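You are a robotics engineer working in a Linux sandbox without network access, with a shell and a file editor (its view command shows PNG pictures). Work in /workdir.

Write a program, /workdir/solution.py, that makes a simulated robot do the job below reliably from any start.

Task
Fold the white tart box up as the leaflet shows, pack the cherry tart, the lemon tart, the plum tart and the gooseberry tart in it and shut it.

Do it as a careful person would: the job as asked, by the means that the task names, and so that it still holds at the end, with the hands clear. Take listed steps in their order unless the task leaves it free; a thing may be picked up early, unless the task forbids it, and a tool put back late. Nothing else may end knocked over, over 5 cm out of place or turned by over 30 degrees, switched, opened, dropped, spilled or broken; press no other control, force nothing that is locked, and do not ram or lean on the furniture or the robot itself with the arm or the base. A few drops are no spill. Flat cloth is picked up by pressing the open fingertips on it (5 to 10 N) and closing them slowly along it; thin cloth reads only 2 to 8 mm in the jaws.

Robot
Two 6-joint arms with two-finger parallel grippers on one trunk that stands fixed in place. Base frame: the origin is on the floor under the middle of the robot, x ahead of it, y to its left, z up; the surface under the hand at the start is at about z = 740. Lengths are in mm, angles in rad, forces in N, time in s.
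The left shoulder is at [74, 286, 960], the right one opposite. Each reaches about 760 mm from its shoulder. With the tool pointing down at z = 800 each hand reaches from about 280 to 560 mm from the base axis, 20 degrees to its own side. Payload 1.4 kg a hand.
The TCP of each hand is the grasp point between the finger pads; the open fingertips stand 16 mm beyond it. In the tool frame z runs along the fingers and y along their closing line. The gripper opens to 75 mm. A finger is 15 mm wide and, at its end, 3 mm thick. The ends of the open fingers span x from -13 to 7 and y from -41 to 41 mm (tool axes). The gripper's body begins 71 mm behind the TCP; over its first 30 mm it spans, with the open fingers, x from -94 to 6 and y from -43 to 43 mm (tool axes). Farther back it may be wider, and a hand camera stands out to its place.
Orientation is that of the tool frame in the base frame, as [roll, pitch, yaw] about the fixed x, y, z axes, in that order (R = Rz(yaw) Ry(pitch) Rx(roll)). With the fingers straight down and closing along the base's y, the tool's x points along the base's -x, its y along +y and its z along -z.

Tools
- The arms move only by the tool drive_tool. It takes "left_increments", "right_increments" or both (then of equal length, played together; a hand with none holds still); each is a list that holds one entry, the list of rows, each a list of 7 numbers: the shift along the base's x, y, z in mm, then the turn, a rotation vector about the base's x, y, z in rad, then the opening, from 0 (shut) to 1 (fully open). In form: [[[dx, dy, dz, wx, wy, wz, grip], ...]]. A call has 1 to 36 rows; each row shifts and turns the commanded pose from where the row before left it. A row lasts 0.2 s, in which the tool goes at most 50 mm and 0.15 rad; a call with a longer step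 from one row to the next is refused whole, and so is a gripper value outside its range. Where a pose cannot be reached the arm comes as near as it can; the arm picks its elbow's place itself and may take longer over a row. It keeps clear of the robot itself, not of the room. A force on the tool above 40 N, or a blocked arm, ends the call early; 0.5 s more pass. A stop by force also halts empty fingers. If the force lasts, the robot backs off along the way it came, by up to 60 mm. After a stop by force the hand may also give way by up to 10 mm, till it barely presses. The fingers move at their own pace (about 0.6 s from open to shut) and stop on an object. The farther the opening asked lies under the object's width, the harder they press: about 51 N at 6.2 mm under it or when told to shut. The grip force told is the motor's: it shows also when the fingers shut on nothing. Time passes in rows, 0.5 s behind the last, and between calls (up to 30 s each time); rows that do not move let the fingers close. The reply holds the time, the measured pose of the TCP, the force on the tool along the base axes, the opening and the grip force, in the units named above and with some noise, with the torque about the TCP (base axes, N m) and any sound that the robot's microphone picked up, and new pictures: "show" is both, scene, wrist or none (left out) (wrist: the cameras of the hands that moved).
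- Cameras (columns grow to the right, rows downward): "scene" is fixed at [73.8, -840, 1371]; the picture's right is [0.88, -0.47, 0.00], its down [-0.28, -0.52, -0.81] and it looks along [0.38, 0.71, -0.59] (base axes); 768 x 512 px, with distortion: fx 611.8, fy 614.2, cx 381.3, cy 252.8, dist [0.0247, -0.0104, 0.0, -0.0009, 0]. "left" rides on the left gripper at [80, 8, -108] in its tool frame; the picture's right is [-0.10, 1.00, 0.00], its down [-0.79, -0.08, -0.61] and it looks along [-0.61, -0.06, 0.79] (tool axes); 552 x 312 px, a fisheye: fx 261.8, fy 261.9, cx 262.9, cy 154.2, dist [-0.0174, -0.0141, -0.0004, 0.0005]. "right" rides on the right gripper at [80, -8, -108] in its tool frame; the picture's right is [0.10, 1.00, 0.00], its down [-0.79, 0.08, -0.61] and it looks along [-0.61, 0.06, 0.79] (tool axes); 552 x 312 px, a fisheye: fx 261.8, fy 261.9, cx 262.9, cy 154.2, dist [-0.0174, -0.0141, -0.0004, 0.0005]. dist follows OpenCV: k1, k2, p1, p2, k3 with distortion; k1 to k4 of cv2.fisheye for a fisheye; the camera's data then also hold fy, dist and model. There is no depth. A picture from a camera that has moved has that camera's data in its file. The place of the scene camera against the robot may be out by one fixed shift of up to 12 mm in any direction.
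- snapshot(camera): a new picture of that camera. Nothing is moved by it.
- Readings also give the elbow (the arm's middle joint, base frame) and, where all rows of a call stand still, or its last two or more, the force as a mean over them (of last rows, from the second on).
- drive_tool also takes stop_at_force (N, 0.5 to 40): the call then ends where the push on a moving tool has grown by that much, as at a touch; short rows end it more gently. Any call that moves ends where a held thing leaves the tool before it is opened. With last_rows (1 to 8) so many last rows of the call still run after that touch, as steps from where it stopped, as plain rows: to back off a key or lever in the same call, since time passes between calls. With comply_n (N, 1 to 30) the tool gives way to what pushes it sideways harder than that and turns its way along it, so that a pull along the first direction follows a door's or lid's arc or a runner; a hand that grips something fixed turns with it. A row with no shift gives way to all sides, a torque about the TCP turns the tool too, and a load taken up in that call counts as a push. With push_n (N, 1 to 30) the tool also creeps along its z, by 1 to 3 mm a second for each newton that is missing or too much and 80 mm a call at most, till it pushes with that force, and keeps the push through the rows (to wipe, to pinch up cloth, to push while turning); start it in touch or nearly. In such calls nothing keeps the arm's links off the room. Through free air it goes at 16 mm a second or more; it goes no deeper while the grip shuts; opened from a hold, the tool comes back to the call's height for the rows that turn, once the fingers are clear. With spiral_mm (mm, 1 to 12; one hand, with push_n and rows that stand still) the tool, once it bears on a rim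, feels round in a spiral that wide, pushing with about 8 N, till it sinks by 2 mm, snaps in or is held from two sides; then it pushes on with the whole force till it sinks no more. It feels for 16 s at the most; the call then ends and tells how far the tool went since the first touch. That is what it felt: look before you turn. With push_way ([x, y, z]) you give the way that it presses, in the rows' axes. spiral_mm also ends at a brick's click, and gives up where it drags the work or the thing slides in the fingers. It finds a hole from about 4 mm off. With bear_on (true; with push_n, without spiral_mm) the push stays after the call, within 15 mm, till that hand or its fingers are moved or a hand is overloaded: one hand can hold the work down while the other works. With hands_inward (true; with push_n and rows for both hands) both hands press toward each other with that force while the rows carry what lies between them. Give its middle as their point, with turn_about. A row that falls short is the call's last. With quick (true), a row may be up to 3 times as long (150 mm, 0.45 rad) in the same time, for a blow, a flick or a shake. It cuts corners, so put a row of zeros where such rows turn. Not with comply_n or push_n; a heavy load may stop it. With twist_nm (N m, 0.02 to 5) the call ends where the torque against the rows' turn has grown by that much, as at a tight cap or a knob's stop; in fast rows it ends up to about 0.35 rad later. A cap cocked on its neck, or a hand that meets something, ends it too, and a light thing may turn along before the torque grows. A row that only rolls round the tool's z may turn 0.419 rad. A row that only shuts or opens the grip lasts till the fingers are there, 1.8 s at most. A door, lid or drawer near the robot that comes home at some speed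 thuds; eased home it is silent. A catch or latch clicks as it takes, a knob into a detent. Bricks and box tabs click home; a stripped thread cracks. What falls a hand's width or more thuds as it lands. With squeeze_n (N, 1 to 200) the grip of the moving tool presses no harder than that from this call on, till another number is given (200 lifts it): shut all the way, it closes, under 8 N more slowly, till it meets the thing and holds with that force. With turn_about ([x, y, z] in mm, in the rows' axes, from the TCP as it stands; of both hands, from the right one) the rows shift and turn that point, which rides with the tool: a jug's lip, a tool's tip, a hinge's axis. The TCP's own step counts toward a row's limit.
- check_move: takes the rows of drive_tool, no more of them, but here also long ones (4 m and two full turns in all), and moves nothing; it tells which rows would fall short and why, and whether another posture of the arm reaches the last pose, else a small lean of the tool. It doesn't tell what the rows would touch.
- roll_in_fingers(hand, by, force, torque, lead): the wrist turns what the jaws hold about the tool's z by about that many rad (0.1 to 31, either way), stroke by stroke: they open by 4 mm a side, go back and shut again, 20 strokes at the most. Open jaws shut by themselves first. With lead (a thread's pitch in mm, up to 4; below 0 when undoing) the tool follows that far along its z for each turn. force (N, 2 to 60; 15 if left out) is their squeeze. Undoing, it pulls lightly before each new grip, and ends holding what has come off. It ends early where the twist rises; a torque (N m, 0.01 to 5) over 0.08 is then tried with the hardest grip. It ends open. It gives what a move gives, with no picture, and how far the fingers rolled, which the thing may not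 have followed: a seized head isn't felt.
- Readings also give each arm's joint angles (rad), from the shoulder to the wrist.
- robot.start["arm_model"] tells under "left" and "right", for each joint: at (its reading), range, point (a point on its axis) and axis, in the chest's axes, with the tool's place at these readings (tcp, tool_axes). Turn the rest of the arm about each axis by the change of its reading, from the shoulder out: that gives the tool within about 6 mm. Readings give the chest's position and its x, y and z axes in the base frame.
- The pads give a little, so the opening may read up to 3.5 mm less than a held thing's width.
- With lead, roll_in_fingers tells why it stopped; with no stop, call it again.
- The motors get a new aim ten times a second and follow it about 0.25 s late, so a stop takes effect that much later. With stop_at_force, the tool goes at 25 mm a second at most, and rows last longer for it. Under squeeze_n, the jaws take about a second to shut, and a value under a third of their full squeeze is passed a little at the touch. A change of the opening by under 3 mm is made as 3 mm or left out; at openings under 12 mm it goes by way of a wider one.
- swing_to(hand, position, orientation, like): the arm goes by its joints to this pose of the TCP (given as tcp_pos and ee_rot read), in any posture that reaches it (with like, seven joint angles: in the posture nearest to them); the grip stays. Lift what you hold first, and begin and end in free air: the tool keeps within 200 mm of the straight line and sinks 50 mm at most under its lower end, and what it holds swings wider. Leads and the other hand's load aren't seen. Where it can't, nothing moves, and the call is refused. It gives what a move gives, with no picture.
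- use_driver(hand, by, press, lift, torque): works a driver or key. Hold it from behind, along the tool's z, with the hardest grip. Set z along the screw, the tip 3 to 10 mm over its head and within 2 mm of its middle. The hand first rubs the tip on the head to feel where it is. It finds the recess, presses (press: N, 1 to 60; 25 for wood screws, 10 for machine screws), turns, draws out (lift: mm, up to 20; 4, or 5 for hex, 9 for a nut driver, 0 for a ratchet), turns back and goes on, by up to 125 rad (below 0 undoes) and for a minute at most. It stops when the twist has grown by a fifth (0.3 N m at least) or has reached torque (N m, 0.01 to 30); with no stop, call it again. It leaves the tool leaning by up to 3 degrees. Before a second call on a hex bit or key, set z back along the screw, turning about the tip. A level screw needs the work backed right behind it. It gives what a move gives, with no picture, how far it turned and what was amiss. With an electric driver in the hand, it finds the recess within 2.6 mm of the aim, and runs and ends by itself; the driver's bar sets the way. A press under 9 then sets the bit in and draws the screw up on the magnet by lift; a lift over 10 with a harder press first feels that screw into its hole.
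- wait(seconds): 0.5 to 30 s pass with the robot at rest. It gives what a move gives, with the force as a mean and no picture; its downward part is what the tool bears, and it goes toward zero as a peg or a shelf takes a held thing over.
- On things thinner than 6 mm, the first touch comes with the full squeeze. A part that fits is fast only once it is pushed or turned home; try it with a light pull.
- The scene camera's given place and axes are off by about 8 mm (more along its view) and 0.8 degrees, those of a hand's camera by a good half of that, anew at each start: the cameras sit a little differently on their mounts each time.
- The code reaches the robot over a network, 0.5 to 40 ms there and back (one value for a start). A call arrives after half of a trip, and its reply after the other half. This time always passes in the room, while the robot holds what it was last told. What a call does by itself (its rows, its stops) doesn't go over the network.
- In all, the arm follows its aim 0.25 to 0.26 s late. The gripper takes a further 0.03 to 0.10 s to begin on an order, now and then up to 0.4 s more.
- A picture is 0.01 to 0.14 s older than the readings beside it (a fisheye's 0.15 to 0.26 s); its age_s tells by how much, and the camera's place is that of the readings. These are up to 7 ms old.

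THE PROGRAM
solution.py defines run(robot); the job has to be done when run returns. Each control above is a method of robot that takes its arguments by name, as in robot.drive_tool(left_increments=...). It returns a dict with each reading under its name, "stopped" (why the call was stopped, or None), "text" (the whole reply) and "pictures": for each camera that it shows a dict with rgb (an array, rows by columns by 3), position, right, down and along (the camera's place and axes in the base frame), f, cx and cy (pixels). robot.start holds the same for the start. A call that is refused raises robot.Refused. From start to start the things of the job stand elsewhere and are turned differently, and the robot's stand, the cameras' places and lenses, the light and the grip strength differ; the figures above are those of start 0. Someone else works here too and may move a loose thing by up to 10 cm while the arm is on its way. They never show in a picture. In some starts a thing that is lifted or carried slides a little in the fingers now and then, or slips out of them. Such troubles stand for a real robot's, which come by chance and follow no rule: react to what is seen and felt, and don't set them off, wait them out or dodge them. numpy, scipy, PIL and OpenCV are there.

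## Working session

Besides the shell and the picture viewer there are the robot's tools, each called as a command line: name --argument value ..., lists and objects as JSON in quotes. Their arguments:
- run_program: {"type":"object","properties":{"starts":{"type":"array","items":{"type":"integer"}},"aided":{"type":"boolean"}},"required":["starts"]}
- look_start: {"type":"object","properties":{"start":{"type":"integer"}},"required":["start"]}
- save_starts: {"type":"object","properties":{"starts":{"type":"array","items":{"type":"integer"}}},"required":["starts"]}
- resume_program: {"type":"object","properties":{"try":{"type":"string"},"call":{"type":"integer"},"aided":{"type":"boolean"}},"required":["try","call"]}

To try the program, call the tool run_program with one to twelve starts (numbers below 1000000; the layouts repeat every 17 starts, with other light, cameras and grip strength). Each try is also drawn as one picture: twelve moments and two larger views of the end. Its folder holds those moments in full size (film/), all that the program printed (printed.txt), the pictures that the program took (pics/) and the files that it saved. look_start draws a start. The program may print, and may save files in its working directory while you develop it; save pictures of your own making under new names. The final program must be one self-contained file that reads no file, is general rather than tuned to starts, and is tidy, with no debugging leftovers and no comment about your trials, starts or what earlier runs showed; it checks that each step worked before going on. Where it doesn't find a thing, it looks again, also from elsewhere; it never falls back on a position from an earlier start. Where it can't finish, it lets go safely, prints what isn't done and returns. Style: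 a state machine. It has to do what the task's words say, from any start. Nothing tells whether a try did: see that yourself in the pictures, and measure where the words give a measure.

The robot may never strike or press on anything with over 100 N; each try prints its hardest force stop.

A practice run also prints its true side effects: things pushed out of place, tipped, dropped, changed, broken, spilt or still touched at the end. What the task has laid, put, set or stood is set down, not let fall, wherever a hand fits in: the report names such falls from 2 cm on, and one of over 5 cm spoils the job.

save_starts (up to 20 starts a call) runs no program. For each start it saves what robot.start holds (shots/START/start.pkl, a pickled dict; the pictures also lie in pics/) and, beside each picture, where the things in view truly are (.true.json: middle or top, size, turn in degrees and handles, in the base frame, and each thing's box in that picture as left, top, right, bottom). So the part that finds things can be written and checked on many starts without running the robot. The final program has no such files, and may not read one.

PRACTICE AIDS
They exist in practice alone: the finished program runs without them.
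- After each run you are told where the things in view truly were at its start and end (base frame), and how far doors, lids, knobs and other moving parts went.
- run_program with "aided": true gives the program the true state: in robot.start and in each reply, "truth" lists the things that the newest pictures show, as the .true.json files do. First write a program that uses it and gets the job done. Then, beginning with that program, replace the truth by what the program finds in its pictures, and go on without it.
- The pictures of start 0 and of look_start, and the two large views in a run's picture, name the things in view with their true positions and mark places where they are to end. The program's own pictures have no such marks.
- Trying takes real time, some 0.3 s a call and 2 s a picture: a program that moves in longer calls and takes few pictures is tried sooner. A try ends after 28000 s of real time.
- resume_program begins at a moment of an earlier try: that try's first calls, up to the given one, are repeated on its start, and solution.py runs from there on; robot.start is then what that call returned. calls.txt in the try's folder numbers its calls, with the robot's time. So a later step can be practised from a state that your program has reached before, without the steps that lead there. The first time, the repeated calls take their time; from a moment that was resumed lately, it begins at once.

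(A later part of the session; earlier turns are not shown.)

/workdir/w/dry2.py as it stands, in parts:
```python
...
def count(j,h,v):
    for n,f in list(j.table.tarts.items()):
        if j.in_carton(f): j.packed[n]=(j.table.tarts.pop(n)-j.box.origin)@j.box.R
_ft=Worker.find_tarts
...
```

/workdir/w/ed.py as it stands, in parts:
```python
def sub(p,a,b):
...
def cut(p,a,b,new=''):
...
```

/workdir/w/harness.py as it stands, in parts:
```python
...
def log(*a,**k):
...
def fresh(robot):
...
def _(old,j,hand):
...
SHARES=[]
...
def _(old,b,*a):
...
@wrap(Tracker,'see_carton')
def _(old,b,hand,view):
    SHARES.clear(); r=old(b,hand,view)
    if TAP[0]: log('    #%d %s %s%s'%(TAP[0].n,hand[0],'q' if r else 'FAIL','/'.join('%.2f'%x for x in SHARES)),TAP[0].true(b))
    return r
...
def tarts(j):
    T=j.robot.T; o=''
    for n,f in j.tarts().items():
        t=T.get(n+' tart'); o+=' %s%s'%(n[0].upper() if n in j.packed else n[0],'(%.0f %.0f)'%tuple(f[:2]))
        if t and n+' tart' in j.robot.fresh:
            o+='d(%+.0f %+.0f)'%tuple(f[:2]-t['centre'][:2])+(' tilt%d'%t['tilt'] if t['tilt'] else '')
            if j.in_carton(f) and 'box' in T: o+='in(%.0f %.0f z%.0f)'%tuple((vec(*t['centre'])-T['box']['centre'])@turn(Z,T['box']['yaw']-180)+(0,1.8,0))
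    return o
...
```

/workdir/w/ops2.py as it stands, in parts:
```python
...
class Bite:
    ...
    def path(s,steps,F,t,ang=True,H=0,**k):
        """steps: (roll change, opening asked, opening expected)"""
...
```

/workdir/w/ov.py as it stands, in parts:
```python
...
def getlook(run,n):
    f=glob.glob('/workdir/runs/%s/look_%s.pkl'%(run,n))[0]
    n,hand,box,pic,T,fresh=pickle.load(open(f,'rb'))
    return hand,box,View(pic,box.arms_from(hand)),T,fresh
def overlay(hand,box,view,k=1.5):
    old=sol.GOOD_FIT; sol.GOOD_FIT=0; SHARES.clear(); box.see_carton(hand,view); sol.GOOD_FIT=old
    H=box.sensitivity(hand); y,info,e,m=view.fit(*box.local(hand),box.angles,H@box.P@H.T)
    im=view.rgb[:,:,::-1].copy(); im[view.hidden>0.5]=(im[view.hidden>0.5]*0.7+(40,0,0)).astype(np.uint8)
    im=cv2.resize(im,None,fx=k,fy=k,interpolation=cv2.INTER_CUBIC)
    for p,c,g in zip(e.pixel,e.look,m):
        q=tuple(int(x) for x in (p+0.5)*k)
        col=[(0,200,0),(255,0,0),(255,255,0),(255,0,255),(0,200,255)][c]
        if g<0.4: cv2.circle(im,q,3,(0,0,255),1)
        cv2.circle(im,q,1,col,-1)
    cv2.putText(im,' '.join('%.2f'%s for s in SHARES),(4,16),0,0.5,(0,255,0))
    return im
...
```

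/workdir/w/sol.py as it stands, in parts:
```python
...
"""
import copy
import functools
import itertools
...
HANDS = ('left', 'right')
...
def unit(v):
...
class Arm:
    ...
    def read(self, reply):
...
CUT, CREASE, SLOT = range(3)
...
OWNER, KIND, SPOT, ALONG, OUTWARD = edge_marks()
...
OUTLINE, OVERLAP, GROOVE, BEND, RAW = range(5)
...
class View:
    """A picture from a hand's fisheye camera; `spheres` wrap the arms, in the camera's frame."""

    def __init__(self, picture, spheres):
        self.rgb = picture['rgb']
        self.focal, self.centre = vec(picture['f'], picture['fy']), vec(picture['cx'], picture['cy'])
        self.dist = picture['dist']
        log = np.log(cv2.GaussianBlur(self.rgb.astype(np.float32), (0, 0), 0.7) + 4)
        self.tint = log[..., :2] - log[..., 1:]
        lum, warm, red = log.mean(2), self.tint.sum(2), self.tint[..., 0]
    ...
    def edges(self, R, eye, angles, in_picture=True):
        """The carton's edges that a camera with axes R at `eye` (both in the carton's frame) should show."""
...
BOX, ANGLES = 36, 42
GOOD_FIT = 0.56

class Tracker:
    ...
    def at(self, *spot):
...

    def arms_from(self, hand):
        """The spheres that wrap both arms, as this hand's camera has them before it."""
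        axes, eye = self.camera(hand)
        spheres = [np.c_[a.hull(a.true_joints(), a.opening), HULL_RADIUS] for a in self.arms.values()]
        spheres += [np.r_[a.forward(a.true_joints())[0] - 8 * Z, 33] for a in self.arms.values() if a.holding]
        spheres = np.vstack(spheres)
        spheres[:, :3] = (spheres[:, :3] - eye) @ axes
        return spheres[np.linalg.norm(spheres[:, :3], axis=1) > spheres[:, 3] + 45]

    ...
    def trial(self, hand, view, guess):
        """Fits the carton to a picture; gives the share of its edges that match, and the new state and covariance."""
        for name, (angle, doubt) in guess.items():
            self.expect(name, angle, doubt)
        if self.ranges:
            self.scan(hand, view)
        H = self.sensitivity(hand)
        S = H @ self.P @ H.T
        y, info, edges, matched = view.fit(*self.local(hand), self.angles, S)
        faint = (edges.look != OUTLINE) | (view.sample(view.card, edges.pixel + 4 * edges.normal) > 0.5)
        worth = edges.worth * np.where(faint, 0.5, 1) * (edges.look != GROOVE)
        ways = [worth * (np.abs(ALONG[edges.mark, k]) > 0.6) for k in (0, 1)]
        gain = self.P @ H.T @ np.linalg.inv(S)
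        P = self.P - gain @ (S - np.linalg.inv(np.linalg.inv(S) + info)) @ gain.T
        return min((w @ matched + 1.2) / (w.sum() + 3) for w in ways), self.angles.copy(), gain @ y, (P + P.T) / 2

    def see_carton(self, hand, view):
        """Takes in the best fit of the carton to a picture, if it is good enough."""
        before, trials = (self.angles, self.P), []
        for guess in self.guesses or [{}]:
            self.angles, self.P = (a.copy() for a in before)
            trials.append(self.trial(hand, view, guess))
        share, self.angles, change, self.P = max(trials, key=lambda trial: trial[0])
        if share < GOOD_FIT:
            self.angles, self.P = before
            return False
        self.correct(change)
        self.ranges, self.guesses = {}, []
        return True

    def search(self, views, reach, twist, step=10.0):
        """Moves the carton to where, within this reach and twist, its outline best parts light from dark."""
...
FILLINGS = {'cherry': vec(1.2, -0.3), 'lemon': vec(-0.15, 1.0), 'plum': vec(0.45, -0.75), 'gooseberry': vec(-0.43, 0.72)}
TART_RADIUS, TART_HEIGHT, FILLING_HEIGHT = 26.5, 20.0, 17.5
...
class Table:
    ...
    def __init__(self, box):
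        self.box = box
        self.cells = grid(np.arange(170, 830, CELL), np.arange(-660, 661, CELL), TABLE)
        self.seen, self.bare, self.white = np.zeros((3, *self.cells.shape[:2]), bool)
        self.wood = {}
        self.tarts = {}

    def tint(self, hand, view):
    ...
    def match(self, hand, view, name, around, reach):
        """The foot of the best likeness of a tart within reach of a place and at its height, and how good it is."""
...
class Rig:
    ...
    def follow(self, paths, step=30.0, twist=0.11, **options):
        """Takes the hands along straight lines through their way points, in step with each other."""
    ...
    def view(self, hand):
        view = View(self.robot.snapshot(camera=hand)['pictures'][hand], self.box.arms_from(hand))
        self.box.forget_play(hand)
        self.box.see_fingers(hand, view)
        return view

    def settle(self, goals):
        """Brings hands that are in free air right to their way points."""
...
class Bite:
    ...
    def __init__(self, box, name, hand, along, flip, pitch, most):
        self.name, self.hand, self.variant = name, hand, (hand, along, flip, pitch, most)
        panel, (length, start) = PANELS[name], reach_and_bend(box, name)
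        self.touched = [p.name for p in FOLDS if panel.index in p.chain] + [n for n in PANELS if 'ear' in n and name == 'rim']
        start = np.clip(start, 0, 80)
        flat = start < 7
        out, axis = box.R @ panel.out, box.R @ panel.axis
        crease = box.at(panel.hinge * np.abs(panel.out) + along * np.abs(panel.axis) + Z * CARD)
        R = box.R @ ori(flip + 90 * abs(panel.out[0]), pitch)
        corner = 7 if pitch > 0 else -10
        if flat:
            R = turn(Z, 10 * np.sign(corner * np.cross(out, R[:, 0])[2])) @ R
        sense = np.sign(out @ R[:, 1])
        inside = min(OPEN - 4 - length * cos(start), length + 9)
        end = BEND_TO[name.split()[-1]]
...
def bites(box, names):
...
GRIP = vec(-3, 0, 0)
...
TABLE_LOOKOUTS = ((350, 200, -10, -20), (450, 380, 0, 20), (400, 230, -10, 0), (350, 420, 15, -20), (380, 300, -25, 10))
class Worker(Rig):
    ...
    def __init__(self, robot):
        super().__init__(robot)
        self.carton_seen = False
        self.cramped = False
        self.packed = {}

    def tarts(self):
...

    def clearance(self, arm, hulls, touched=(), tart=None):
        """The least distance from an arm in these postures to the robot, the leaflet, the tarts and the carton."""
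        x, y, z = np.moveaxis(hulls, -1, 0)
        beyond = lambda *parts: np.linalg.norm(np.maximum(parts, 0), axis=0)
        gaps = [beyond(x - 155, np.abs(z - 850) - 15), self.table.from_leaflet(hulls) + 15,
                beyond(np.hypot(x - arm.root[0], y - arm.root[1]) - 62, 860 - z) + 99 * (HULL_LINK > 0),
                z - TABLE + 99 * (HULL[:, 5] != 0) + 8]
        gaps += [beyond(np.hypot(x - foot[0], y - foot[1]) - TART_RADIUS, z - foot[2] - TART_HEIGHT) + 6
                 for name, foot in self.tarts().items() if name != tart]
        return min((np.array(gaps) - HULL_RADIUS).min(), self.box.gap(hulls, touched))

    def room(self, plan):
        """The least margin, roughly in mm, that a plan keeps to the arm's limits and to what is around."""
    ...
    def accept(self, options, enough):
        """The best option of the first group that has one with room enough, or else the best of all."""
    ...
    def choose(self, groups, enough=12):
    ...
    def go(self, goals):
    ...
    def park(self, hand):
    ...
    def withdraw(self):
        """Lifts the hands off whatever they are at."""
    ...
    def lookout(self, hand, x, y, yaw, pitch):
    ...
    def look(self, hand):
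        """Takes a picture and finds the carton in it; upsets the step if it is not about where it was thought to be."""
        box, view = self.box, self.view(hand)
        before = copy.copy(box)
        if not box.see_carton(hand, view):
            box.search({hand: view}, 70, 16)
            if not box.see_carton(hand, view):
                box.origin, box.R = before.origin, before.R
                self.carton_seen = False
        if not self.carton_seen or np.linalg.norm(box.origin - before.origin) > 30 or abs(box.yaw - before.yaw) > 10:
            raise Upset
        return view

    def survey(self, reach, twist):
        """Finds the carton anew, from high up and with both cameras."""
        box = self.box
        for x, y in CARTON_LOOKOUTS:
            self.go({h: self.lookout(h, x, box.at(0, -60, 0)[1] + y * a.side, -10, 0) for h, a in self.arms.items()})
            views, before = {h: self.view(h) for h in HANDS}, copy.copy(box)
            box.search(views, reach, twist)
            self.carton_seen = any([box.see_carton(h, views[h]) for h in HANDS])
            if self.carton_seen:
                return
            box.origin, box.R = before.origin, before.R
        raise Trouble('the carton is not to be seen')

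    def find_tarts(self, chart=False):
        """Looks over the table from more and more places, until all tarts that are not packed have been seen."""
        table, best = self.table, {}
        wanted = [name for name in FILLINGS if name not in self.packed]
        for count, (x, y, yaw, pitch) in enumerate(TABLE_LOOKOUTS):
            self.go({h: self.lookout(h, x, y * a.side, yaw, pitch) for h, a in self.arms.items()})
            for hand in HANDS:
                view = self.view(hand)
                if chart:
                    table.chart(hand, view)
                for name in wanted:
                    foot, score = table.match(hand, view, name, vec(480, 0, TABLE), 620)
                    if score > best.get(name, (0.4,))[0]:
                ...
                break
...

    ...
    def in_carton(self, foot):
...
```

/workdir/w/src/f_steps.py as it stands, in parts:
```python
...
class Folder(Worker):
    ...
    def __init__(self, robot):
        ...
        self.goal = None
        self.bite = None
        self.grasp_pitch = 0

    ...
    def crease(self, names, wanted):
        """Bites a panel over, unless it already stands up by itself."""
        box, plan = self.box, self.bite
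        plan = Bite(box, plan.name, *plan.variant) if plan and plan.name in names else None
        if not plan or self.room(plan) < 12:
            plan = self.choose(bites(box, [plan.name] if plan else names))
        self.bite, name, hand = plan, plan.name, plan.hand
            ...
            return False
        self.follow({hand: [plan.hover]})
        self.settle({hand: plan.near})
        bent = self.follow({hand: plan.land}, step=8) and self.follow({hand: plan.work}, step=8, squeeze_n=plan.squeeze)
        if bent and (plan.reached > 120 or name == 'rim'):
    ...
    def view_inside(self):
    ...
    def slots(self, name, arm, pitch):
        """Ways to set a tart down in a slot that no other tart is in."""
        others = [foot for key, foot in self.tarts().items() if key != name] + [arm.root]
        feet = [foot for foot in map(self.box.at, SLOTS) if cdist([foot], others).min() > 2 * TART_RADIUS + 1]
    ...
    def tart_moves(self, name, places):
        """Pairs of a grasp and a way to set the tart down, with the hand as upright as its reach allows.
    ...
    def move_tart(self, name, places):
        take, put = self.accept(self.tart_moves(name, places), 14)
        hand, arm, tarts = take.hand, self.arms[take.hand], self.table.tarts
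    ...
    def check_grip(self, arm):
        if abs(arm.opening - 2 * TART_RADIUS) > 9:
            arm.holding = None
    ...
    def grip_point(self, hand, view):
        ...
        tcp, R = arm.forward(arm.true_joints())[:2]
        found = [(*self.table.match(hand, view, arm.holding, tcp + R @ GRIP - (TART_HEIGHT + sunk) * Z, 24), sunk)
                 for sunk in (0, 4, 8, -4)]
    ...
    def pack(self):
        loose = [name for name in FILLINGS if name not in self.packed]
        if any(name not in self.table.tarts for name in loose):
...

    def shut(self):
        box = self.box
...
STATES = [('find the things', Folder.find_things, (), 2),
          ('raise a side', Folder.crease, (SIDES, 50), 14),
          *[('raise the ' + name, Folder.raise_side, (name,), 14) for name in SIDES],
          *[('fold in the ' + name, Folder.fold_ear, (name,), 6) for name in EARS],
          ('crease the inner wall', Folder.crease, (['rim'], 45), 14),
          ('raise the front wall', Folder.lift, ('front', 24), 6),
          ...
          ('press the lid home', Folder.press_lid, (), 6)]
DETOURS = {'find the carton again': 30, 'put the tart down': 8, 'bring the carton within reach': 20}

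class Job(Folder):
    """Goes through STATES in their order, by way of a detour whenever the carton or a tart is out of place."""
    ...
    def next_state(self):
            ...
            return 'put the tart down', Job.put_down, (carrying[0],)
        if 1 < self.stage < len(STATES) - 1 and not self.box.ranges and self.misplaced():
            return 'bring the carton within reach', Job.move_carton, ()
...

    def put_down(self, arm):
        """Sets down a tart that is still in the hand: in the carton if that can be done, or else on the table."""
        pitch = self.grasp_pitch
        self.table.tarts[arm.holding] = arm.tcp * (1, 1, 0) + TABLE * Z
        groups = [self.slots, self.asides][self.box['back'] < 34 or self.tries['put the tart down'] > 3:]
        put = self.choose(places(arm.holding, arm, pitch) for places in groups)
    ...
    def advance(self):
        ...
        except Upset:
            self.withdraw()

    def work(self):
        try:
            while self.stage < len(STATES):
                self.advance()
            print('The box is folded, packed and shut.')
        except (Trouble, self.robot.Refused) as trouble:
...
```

```bash
cd /workdir/w; cat ed.py; python - <<'E'
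from ed import *
sub('b_see',"worth = edges.worth * np.where(faint, 0.5, 1) * (edges.look != GROOVE)","worth = edges.worth * np.select([KIND[edges.mark] == SLOT, edges.look == GROOVE, faint], [1.5, 0.15, 0.5], 1)")
sub('b_see',"GOOD_FIT = 0.56","GOOD_FIT, FAIR_FIT = 0.5, 0.33")
sub('b_see',"def see_carton(self, hand, view):","def see_carton(self, hand, view, least=GOOD_FIT):")
sub('b_see',"if share < GOOD_FIT:","if share < least:")
sub('b_see','''    def arms_from(self, hand):
        """The spheres that wrap both arms, as this hand's camera has them before it."""''','''    def screens(self, hand, tarts):
        """The spheres that wrap both arms and some tarts, as this hand's camera has them before it."""''')
sub('b_see',"        spheres = np.vstack(spheres)\n","        spheres = np.vstack(spheres + [np.r_[foot + 8 * Z, 32] for foot in tarts])\n")
sub('b_see','`spheres` wrap the arms, in','`spheres` wrap what may hide the carton, in')
sub('c_move',"self.box.arms_from(hand))","self.box.screens(hand, self.table.in_slots().values()))")
sub('b_table','''        self.tarts = {}
''','''        self.tarts, self.packed = {}, {}

    def in_slots(self):
        return {name: self.box.at(spot) for name, spot in self.packed.items()}

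    def feet(self):
        """The feet of all tarts whose place is known, loose or packed."""
        return {**self.tarts, **self.in_slots()}
''')
cut('e_job',"        self.packed = {}\n","    def clearance(","        self.unmoved = False\n        self.rounds = 0\n\n")
import re
for f in ('e_job','f_steps'):
    p='/workdir/w/src/%s.py'%f; s=open(p).read(); s=s.replace('self.tarts()','self.table.feet()').replace('self.packed','self.table.packed'); open(p,'w').write(s)
sub('e_job','''        before = copy.copy(box)
        if not box.see_carton(hand, view):
            box.search''','''        before, least, self.unmoved = copy.copy(box), FAIR_FIT if self.unmoved else GOOD_FIT, False
        if not box.see_carton(hand, view, least):
            box.search''')
sub('e_job','''            if self.carton_seen:
                return
''','''            if self.carton_seen:
                self.unmoved = np.linalg.norm(box.origin - before.origin) < 8 and abs(box.yaw - before.yaw) < 3
                return
''')
sub('e_job','''        for count, (x, y, yaw, pitch) in enumerate(TABLE_LOOKOUTS):
            self.go({h: self.lookout(h, x, y * a.side, yaw, pitch) for h, a in self.arms.items()})''','''        aside, self.rounds = (0, 1, -1)[self.rounds % 3], self.rounds + 1
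        for count, (x, y, yaw, pitch) in enumerate(TABLE_LOOKOUTS):
            self.go({h: self.lookout(h, x, (y + 45 * abs(aside)) * a.side, yaw + 20 * aside, pitch)
                     for h, a in self.arms.items()})''')
sub('f_steps',"if abs(arm.opening - 2 * TART_RADIUS) > 9:","if not 36 < arm.opening < 60:")
cut('f_steps',"        found = [(*self.table.match","    def shut(self)",'''        foot, score = self.table.match(hand, view, arm.holding, tcp + R @ GRIP - TART_HEIGHT * Z, 24)
        slid = (foot + TART_HEIGHT * Z - tcp) @ R - GRIP
        return GRIP + unit(slid) * max(0, np.linalg.norm(slid) - 4) * (score > 0.5)

    def pack(self):
        """Packs one more tart: first one that stands askew in the carton, then the farthest."""
        tarts = self.table.tarts
        if tarts:
            reach = lambda foot: min(np.linalg.norm(foot - arm.root) for arm in self.arms.values())
            self.move_tart(max(tarts, key=lambda name: (self.in_carton(tarts[name]), reach(tarts[name]))), self.slots)
        return len(self.table.packed) == len(FILLINGS)

''')
sub('d_plan','''        flat = start < 7
''','''        flat, self.attempt = start < 7, (name, hand, along, flip, pitch, start // 7)
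''')
sub('f_steps','''        if not plan or self.room(plan) < 12:
            plan = self.choose(bites(box, [plan.name] if plan else names))''','''        fresh = lambda plan: self.bitten[plan.attempt] < 3
        if not plan or self.room(plan) < 12 or not fresh(plan):
            plan = self.choose(filter(fresh, group) for group in bites(box, [plan.name] if plan else names))''')
sub('f_steps','''        self.follow({hand: [plan.hover]})
        self.settle({hand: plan.near})
        bent =''','''        self.bitten[plan.attempt] += 1
        self.follow({hand: [plan.hover]})
        self.settle({hand: plan.near})
        bent =''')
sub('f_steps',"        self.bite = None\n","        self.bite, self.bitten = None, Counter()\n")
sub('f_steps','''"""Bites a panel over, unless it already stands up by itself."""''','''"""Bites a panel over, unless it already stands up by itself. A bite that gains nothing gives way to another."""''')
p='/workdir/w/src/f_steps.py'; s=open(p).read(); s=s.replace('), 14)','), 18)').replace("accept(self.tart_moves(name, places), 18)","accept(self.tart_moves(name, places), 14)"); open(p,'w').write(s)
sub('f_steps',"DETOURS = {'find the carton again': 30, 'put the tart down': 8, 'bring the carton within reach': 20}","DETOURS = {'find the carton again': 30, 'put the tart down': 8, 'find the tarts': 9, 'bring the carton within reach': 20}")
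sub('f_steps','''        if 1 < self.stage < len(STATES) - 1 and''','''        if self.stage and len(self.table.feet()) < len(FILLINGS):
            return 'find the tarts', Job.seek_tarts, ()
        if 1 < self.stage < len(STATES) - 1 and''')
sub('f_steps','''    def put_down(self, arm):
        """Sets down a tart that is still in the hand: in the carton if that can be done, or else on the table."""''','''    def seek_tarts(self):
        if self.box['back'] > 34:
            self.view_inside()
        if len(self.table.feet()) < len(FILLINGS):
            self.find_tarts()

    def put_down(self, arm, anywhere=False):
        """Sets down a tart that is still in the hand: in the carton if that can be done, or else on the table."""''')
sub('f_steps',"[self.box['back'] < 34 or self.tries['put the tart down'] > 3:]","[anywhere or self.box['back'] < 34 or self.tries['put the tart down'] > 3:]")
sub('f_steps','''        self.withdraw()
        for hand in HANDS:
            self.park(hand)
''','''        self.withdraw()
        for hand, arm in self.arms.items():
            with contextlib.suppress(Upset):
                if arm.holding:
                    self.put_down(arm, anywhere=True)
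            self.park(hand)
''')
sub('a_arm',"import copy\n","import contextlib\nimport copy\n")
s=open('harness.py').read().replace('j.tarts()','j.table.feet()').replace('j.packed','j.table.packed').replace("def _(old,b,hand,view):\n    SHARES.clear(); r=old(b,hand,view)","def _(old,b,hand,view,*a):\n    SHARES.clear(); r=old(b,hand,view,*a)"); open('harness.py','w').write(s)
s=open('ov.py').read().replace('box.arms_from(hand)','box.screens(hand,[])').replace("old=sol.GOOD_FIT; sol.GOOD_FIT=0; SHARES.clear(); box.see_carton(hand,view); sol.GOOD_FIT=old","box.see_carton(hand,view,0)"); open('ov.py','w').write(s)
E
cat dry2.py; grep -n "18)" src/f_steps.py
```

```text
def sub(p,a,b):
    p='/workdir/w/src/'+p+'.py'; s=open(p).read(); assert s.count(a)==1,(p,a,s.count(a)); open(p,'w').write(s.replace(a,b))
def cut(p,a,b,new=''):
    p='/workdir/w/src/'+p+'.py'; s=open(p).read(); i=s.index(a); k=s.index(b,i) if b else len(s); open(p,'w').write(s[:i]+new+s[k:])
import sys; sys.path.insert(0,'/workdir/w')
from harness import *
import json
os.chdir('/tmp')
class Fake:
    Refused=Exception
    def __init__(s,n):
        s.start=pickle.load(open(f'/workdir/shots/{n}/start.pkl','rb')); s.start['truth']=json.load(open(f'/workdir/shots/{n}/pics/000_scene.true.json'))['things']; s.start.update(stopped=None,text='')
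        s.arms={h:Arm(h,s.start) for h in HANDS}; s.r=dict(s.start); s.worst={}; s.rows=0; s.calls=0
    def adopt(s,job):
        for h in HANDS: s.arms[h].command=job.arms[h].command
    def snapshot(s,camera): return {k:s.start[k] for k in ('pictures','truth')}
    def check_move(s,**k): return dict(s.r,text='fine')
    def wait(s,**k): return s.r
    def drive_tool(s,**k):
        s.calls+=1; s.r=dict(s.r); n=max(len(v[0]) for kk,v in k.items() if kk.endswith('increments')); s.rows+=n; assert n<=36
        for i in range(n):
            for h,a in s.arms.items():
                if h+'_increments' in k:
                    r=np.array(k[h+'_increments'][0][i]); assert np.linalg.norm(r[:3])<=50 and np.linalg.norm(r[3:6])<=0.15,r
                    a.command=a.command[0]+r[:3],rot(r[3:6])@a.command[1]; a.opening=75*r[6]
                a.q,spare=a.inverse(*a.command); m=min((a.q-a.limits[:,0]).min(),(a.limits[:,1]-a.q).min())
                if spare<0 or m<0: s.flag('reach '+h,min(spare,m*200))
            H=[a.hull(a.q,a.opening) for a in s.arms.values()]; g=(np.linalg.norm(H[0][:,None]-H[1],axis=2)-HULL_RADIUS-HULL_RADIUS[:,None]).min()
            if g<8: s.flag('gap',g)
        for h,a in s.arms.items():
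            q=np.zeros(7); q[JOINTS]=a.q; s.r.update({h+'_joint angles':q,h+'_tcp_pos':a.command[0],h+'_ee_rot':Rotation.from_matrix(a.command[1]).as_euler('xyz'),h+'_opening':a.opening})
        if s.worst: print('  !call',s.calls,{k:round(v) for k,v in s.worst.items()},[a.command[0].round().tolist() for a in s.arms.values()]); s.worst={}
        return s.r
    def flag(s,k,v): s.worst[k]=min(s.worst.get(k,99),v)
def things(j):
    T={}
    for c in ('scene','left','right'):
        for t in json.load(open(f'/workdir/shots/{j.robot.robot.k}/pics/000_{c}.true.json'))['things']: T[t['name']]=t
    b=T['white tart box']; j.box.R=turn(Z,b['yaw']-180); j.box.origin=vec(*b['centre'][:2],740)-j.box.R[:,1]*1.8; j.carton_seen=True
    j.table.tarts={n:vec(*T[n+' tart']['centre'][:2],740) for n in FILLINGS}; c=j.table.cells
    j.table.seen[:]=True; j.table.bare[:]=(c[...,0]>min(b['centre'][0]-150,220))&(np.abs(c[...,1])<600)
    j.table.white[:]=(c[...,0]>b['centre'][0]+200)&(np.abs(c[...,1]-b['centre'][1]+70)<200); j.table.bare&=~j.table.white
    under=(cdist(c.reshape(-1,3),j.box.marks()).min(1)<30).reshape(c.shape[:2]); j.table.bare&=~under; j.table.seen&=~under
def look(j,hand):
    for n,(a,d) in (j.box.guesses or [{}])[0].items(): j.box.expect(n,a,d)
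    for n in j.box.ranges:
        if j.box[n]>60 and n!='inner' and 'ear' not in n: j.box.expect(n,86 if 'wing' in n else 77 if 'side' in n else 58,1)
    if j.stage==len(STATES)-1 and j.box.guesses: j.box.expect('lid',92,1)
    j.box.ranges,j.box.guesses={},[]
def count(j,h,v):
    for n,f in list(j.table.tarts.items()):
        if j.in_carton(f): j.packed[n]=(j.table.tarts.pop(n)-j.box.origin)@j.box.R
_ft=Worker.find_tarts
def ft(j,chart=False):
    for x,y,yaw,pitch in TABLE_LOOKOUTS: j.go({h:j.lookout(h,x,y*a.side,yaw,pitch) for h,a in j.arms.items()})
Worker.survey=lambda j,*a:things(j); Worker.look=look; Worker.find_tarts=ft; Worker.spot_tart=lambda *a:0; Worker.count_packed=count; Rig.view=lambda *a:None
Tracker.see_carton=lambda *a:True; Folder.grip_point=lambda *a:GRIP; Folder.check_grip=lambda *a:None; Arm.correct=lambda s:0
_f=Fake.__init__
def init(s,n): _f(s,n); s.k=n
Fake.__init__=init; Fake.Refused=KeyboardInterrupt
if __name__=='__main__':
    for n in sys.argv[1:] or [14]:
        f=Fake(int(n)); t=time.time(); j=fresh(f); j.work()
        print(n,'dry done',f.calls,'calls',f.rows,'rows %.0f s'%(time.time()-t))
102:            box.expect('inner', 0.9 * rest, 8, (-3, 0.9 * rest + 18))
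104:            box.expect(name, rest, 10, (max(start - 6, 0), rest + 18))
204:        box.guesses = [{'back': (back, 7), 'lid': (lid, 7)} for back, lid in ((44, 18), (54, 18), (32, 10), (18, 0))]
360:          ('raise a side', Folder.crease, (SIDES, 50), 18),
361:          *[('raise the ' + name, Folder.raise_side, (name,), 18) for name in SIDES],
363:          ('crease the inner wall', Folder.crease, (['rim'], 45), 18),
366:          *[('fold the ' + name, Folder.crease, ([name], 81), 18) for name in WINGS],
367:          ('fold the flap', Folder.crease, (['flap'], 45), 18),
```

```bash
cd /workdir/w; sed -i 's/j.packed\[n\]/j.table.packed[n]/' dry2.py; cat > lg.py <<'E'
import sys,glob,re,itertools
AB={'find the things':'find','raise a side':'S1','raise the far side':'FS','raise the near side':'NS','crease the inner wall':'in','raise the front wall':'fr','lock the front wall':'lock','fold the far wing':'FW','fold the near wing':'NW','fold the flap':'fl','crease the back wall':'ba','raise the lid':'lid','pack the tarts':'pack','shut the lid':'shut','press the lid home':'press','bring the carton within reach':'MOVE','find the carton again':'REFIND','put the tart down':'PUT','find the tarts':'TARTS'}
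verbose='-v' in sys.argv
for a in [a for a in sys.argv[1:] if a[0]!='-']:
  for d in sorted(glob.glob('/workdir/runs/%s*'%a.replace('s','_start')) if 's' not in a else glob.glob('/workdir/runs/'+a.replace('s','_start')),key=lambda d:int(d.split('start')[1])):
    L=open(d+'/log.txt').read().split('\n'); st=[]; odd=[]; cur=''; q=[]
    for l in L:
        m=re.match(r'#(\d+) t(\d+) (.*)',l)
        if m: cur=AB.get(m[3],'ear'); st.append((cur,m[1])); continue
        m=re.search(r' q([\d./]+)',l)
        if m: q.append(max(map(float,m[1].split('/'))))
        if re.search(r'FAIL|UPSET|NO PLAN|\d!|>>|tilt',l) and 'click' not in l and not l.startswith('END'):
            l=re.sub(r'; the commanded pose is now the measured one|stopped in |\(hand on something outside\)','',l.strip()); l=re.sub(r'\(-?\d+ -?\d+ y-?\d+\) ','',l); odd.append('   [%s] %s'%(cur,l[:130]))
    g=[(k,list(v)) for k,v in itertools.groupby(st,key=lambda x:x[0])]
    print(d.split('/')[-1],' '.join('%s%s'%(k,'*%d'%len(v) if len(v)>1 else '') for k,v in g)[:420],'minq',min(q or [0]))
    lim=40 if verbose else 6
    print('\n'.join(odd[:lim]+(['   ... %d more'%(len(odd)-lim)] if len(odd)>lim else []))) if odd else 0
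    cp=[l for l in L if 'count_packed' in l][-1:]
    if cp: print('   ',re.findall(r'([A-Za-z])\([^)]*\)d\([^)]*\)in(\([^)]*\))',cp[0]))
    try: print('   ',open(d+'/printed.txt').read().strip()[-300:].split('Not done')[0][-200:])
    except: pass
E
python lg.py 079s9; export OMP_NUM_THREADS=1 OPENBLAS_NUM_THREADS=1; python dry2.py 14 10 | grep -E "!call|NO PLAN|UPSET|Stopped|Error|done|folded"; python - <<'E'
import sys; sys.path.insert(0,'/workdir/w')
from ov import *
for a in ['079_start13:125','079_start14:184','079_start11:149','079_start9:728','079_start9:404']:
    h,b,v,T,fr=getlook(*a.split(':')); b.see_carton(h,v); print(a,np.round(np.array(SHARES)*100))
E
```

```text
079_start9 find S1*5 MOVE*4 FS*6 NS ear*4 in*5 fr lock FW*5 NW*5 fl*5 ba lid pack*4 shut press*2 minq 0.59
   [FW] #438 >> row 21 (right hand): the arm was blocked 
   [lid] #570 >>  the left forearm leant on something, up to 4 N
    [('C', '(35 -39 z12)'), ('L', '(37 27 z12)'), ('P', '(-33 -42 z12)'), ('G', '(-32 24 z12)')]
    The box is folded, packed and shut.
The box is folded, packed and shut.
14 dry done 502 calls 3656 rows 6 s
The box is folded, packed and shut.
10 dry done 522 calls 3935 rows 7 s
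079_start13:125 [72.]
079_start14:184 [63.]
079_start11:149 [66.]
079_start9:728 [59.]
079_start9:404 [83. 42. 38. 41. 37. 65. 71.]
```

run_program --starts '[0,1,2,3,4,5,6,8,10,12,15,16]' --aided true

```text
start 0: the program ran to its end; ended at 1211 s after 628 calls; force stops 0; side effects: none; picture: runs/080_start0/film.png
truly, at the start (base frame, mm): white tart box middle [400.0, -35.0, 741.0], turned 166.0 degrees; cherry tart middle [277.0, 249.0, 750.0], turned 91.0 degrees; white tart box inside top [400.0, -37.0, 743.0], turned 166.0 degrees; lemon tart middle [389.0, 315.0, 750.0], turned 48.0 degrees; plum tart middle [322.0, -435.0, 750.0], turned 148.0 degrees; gooseberry tart middle [442.0, -520.0, 750.0], turned 14.0 degrees; white tart box right side middle [296.0, -10.0, 741.0], turned to -0.0 degrees (shut 90.0, open 0.0); white tart box right front ear middle [322.0, 99.0, 741.0], turned to -0.0 degrees (shut 90.0, open 0.0); white tart box lid middle [349.0, -248.0, 741.0], turned to 0.0 degrees (shut 90.0, open 0.0); white tart box right lid wing middle [254.0, -229.0, 741.0], turned to 0.0 degrees (shut 90.0, open 0.0); white tart box front wall middle [426.0, 74.0, 741.0], turned to -0.0 degrees (shut 90.0, open 0.0); white tart box back wall middle [374.0, -144.0, 741.0], turned to -0.0 degrees (shut 90.0, open 0.0); white tart box wall top middle [433.0, 102.0, 741.0], turned to -0.0 degrees (shut 90.0, open 0.0); white tart box right back ear middle [270.0, -119.0, 741.0], turned to 0.0 degrees (shut 90.0, open 0.0); white tart box left lid wing middle [442.0, -274.0, 741.0], turned to 0.0 degrees (shut 90.0, open 0.0); white tart box inner wall middle [440.0, 130.0, 741.0], turned to -0.0 degrees (shut 90.0, open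 0.0)
truly, at the end (base frame, mm): white tart box middle [382.0, -6.0, 742.0], turned 178.0 degrees; cherry tart middle [277.0, 249.0, 750.0], turned 91.0 degrees; white tart box inside top [382.0, -8.0, 743.0], turned 178.0 degrees; lemon tart middle [389.0, 315.0, 750.0], turned 48.0 degrees; plum tart middle [322.0, -435.0, 750.0], turned 148.0 degrees; gooseberry tart middle [442.0, -520.0, 750.0], turned 14.0 degrees; white tart box lid flap middle [371.0, -327.0, 742.0], turned to 0.1 degrees (shut 90.0, open 0.0); white tart box right lid wing middle [278.0, -225.0, 742.0], turned to 0.1 degrees (shut 90.0, open 0.0); white tart box lid middle [375.0, -225.0, 741.0], turned to 0.2 degrees (shut 90.0, open 0.0); white tart box inner wall middle [387.0, 130.0, 781.0], turned to 79.1 degrees (shut 90.0, open 0.0); white tart box wall top middle [387.0, 133.0, 755.0], turned to 10.8 degrees (shut 90.0, open 0.0); white tart box left lid wing middle [471.0, -232.0, 742.0], turned to 0.1 degrees (shut 90.0, open 0.0); white tart box right front ear middle [328.0, 81.0, 772.0], turned to 86.8 degrees (shut 90.0, open 0.0); white tart box front wall middle [386.0, 106.0, 748.0], turned to 13.8 degrees (shut 90.0, open 0.0); white tart box right back ear middle [321.0, -87.0, 772.0], turned to 90.2 degrees (shut 90.0, open 0.0); white tart box back wall middle [378.0, -118.0, 742.0], turned to -0.2 degrees (shut 90.0, open 0.0)
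truly, parts that move: white tart box right side turns from 90 (shut) to 0 (open) degrees: -0 at the start, -0 to 133.5 on the way, 79.6 at the end; white tart box right front ear turns from 90 (shut) to 0 (open) degrees: -0 at the start, -0 to 152.3 on the way, 86.8 at the end; white tart box lid turns from 90 (shut) to 0 (open) degrees: 0 at the start, 0 to 0.3 on the way, 0.2 at the end; white tart box right lid wing turns from 90 (shut) to 0 (open) degrees: 0 at the start, 0 to 0.1 on the way, 0.1 at the end; white tart box front wall turns from 90 (shut) to 0 (open) degrees: -0 at the start, -0.7 to 91.8 on the way, 13.8 at the end; white tart box back wall turns from 90 (shut) to 0 (open) degrees: -0 at the start, -3.1 to 0.2 on the way, -0.2 at the end; white tart box wall top turns from 90 (shut) to 0 (open) degrees: -0 at the start, -0.8 to 64.6 on the way, 10.8 at the end; white tart box right back ear turns from 90 (shut) to 0 (open) degrees: 0 at the start, 0 to 151.6 on the way, 90.2 at the end
Stopped: could not lock the front wall. Not done: lock the front wall, fold the far wing, fold the near wing, fold the flap, crease the back wall, raise the lid, pack the tarts, shut the lid, press the lid home.

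start 1: the program ran to its end; ended at 1832 s after 943 calls; force stops 0; side effects: none; picture: runs/080_start1/film.png
truly, at the start (base frame, mm): white tart box middle [403.0, -16.0, 741.0], turned -144.0 degrees; cherry tart middle [388.0, 229.0, 750.0], turned 53.0 degrees; white tart box inside top [404.0, -17.0, 743.0], turned -144.0 degrees; lemon tart middle [663.0, 286.0, 750.0], turned -63.0 degrees; plum tart middle [396.0, -387.0, 750.0], turned 173.0 degrees; gooseberry tart middle [533.0, -503.0, 750.0], turned -99.0 degrees; white tart box right back ear middle [382.0, -169.0, 741.0], turned to 0.0 degrees (shut 90.0, open 0.0); white tart box right lid wing middle [456.0, -253.0, 741.0], turned to 0.0 degrees (shut 90.0, open 0.0); white tart box wall top middle [320.0, 98.0, 741.0], turned to -0.0 degrees (shut 90.0, open 0.0); white tart box right front ear middle [250.0, 12.0, 741.0], turned to -0.0 degrees (shut 90.0, open 0.0); white tart box inner wall middle [303.0, 121.0, 741.0], turned to -0.0 degrees (shut 90.0, open 0.0); white tart box front wall middle [337.0, 75.0, 741.0], turned to -0.0 degrees (shut 90.0, open 0.0); white tart box right side middle [316.0, -79.0, 741.0], turned to -0.0 degrees (shut 90.0, open 0.0); white tart box lid middle [532.0, -193.0, 741.0], turned to 0.0 degrees (shut 90.0, open 0.0); white tart box back wall middle [469.0, -107.0, 741.0], turned to -0.0 degrees (shut 90.0, open 0.0); white tart box left front ear middle [423.0, 138.0, 741.0], turned to -0.0 degrees (shut 90.0, open 0.0)
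truly, at the end (base frame, mm): white tart box middle [391.0, 18.0, 741.0], turned 174.0 degrees; white tart box wall top middle [399.0, 101.0, 793.0], turned to 78.4 degrees (shut 90.0, open 0.0); white tart box front wall middle [400.0, 105.0, 767.0], turned to 89.6 degrees (shut 90.0, open 0.0); white tart box inner wall middle [399.0, 98.0, 769.0], turned to 100.6 degrees (shut 90.0, open 0.0); white tart box lid flap middle [398.0, 93.0, 770.0], turned to 86.9 degrees (shut 90.0, open 0.0); white tart box back wall middle [381.0, -69.0, 767.0], turned to 87.5 degrees (shut 90.0, open 0.0); white tart box right side middle [309.0, 27.0, 767.0], turned to 89.3 degrees (shut 90.0, open 0.0); white tart box right lid wing middle [313.0, 23.0, 772.0], turned to 87.9 degrees (shut 90.0, open 0.0); white tart box lid middle [390.0, 11.0, 792.0], turned to 92.8 degrees (shut 90.0, open 0.0)
truly, parts that move: white tart box right back ear turns from 90 (shut) to 0 (open) degrees: 0 at the start, 0 to 151.1 on the way, 89.5 at the end; white tart box right lid wing turns from 90 (shut) to 0 (open) degrees: 0 at the start, 0 to 149 on the way, 87.9 at the end; white tart box wall top turns from 90 (shut) to 0 (open) degrees: -0 at the start, -0.3 to 80.5 on the way, 78.4 at the end; white tart box right front ear turns from 90 (shut) to 0 (open) degrees: -0 at the start, -0 to 151.7 on the way, 89.6 at the end; white tart box inner wall turns from 90 (shut) to 0 (open) degrees: -0 at the start, -0 to 142.5 on the way, 100.6 at the end; white tart box front wall turns from 90 (shut) to 0 (open) degrees: -0 at the start, -0.1 to 92.8 on the way, 89.6 at the end; white tart box right side turns from 90 (shut) to 0 (open) degrees: -0 at the start, -0 to 127.9 on the way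, 89.3 at the end; white tart box lid turns from 90 (shut) to 0 (open) degrees: 0 at the start, -2.9 to 92.8 on the way, 92.8 at the end
The box is folded, packed and shut.

start 2: the program ran to its end; ended at 1226 s after 624 calls; force stops 0; side effects: none; picture: runs/080_start2/film.png
truly, at the start (base frame, mm): white tart box middle [396.0, 153.0, 741.0], turned -174.0 degrees; cherry tart middle [506.0, 485.0, 750.0], turned 120.0 degrees; white tart box inside top [396.0, 152.0, 743.0], turned -174.0 degrees; lemon tart middle [518.0, 394.0, 750.0], turned -88.0 degrees; plum tart middle [449.0, -249.0, 750.0], turned -151.0 degrees; gooseberry tart middle [342.0, -296.0, 750.0], turned -133.0 degrees; white tart box right front ear middle [278.0, 255.0, 741.0], turned to -0.0 degrees (shut 90.0, open 0.0); white tart box right back ear middle [301.0, 31.0, 741.0], turned to 0.0 degrees (shut 90.0, open 0.0); white tart box right lid wing middle [322.0, -78.0, 741.0], turned to 0.0 degrees (shut 90.0, open 0.0); white tart box front wall middle [384.0, 265.0, 741.0], turned to -0.0 degrees (shut 90.0, open 0.0); white tart box right side middle [289.0, 143.0, 741.0], turned to -0.0 degrees (shut 90.0, open 0.0); white tart box wall top middle [381.0, 294.0, 741.0], turned to -0.0 degrees (shut 90.0, open 0.0); white tart box inner wall middle [379.0, 322.0, 741.0], turned to -0.0 degrees (shut 90.0, open 0.0); white tart box back wall middle [407.0, 42.0, 741.0], turned to -0.0 degrees (shut 90.0, open 0.0); white tart box lid middle [418.0, -65.0, 741.0], turned to 0.0 degrees (shut 90.0, open 0.0); white tart box left front ear middle [491.0, 276.0, 741.0], turned to -0.0 degrees (shut 90.0, open 0.0)
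truly, at the end (base frame, mm): white tart box middle [362.0, -3.0, 742.0], turned -179.0 degrees; cherry tart middle [506.0, 485.0, 750.0], turned 120.0 degrees; white tart box inside top [362.0, -5.0, 743.0], turned -179.0 degrees; lemon tart middle [518.0, 394.0, 750.0], turned -88.0 degrees; plum tart middle [488.0, -396.0, 750.0], turned -171.0 degrees; gooseberry tart middle [382.0, -428.0, 750.0], turned -155.0 degrees; white tart box lid flap middle [369.0, -325.0, 742.0], turned to -0.0 degrees (shut 90.0, open 0.0); white tart box right lid wing middle [270.0, -228.0, 742.0], turned to 0.0 degrees (shut 90.0, open 0.0); white tart box lid middle [367.0, -223.0, 742.0], turned to -0.0 degrees (shut 90.0, open 0.0); white tart box inner wall middle [359.0, 125.0, 810.0], turned to 29.0 degrees (shut 90.0, open 0.0); white tart box left lid wing middle [464.0, -224.0, 742.0], turned to 1.3 degrees (shut 90.0, open 0.0); white tart box wall top middle [359.0, 119.0, 783.0], turned to 3.1 degrees (shut 90.0, open 0.0); white tart box right back ear middle [305.0, -88.0, 772.0], turned to 89.9 degrees (shut 90.0, open 0.0); white tart box front wall middle [360.0, 100.0, 761.0], turned to 49.1 degrees (shut 90.0, open 0.0); white tart box back wall middle [364.0, -116.0, 742.0], turned to 0.0 degrees (shut 90.0, open 0.0); white tart box right front ear middle [302.0, 79.0, 773.0], turned to 89.4 degrees (shut 90.0, open 0.0)
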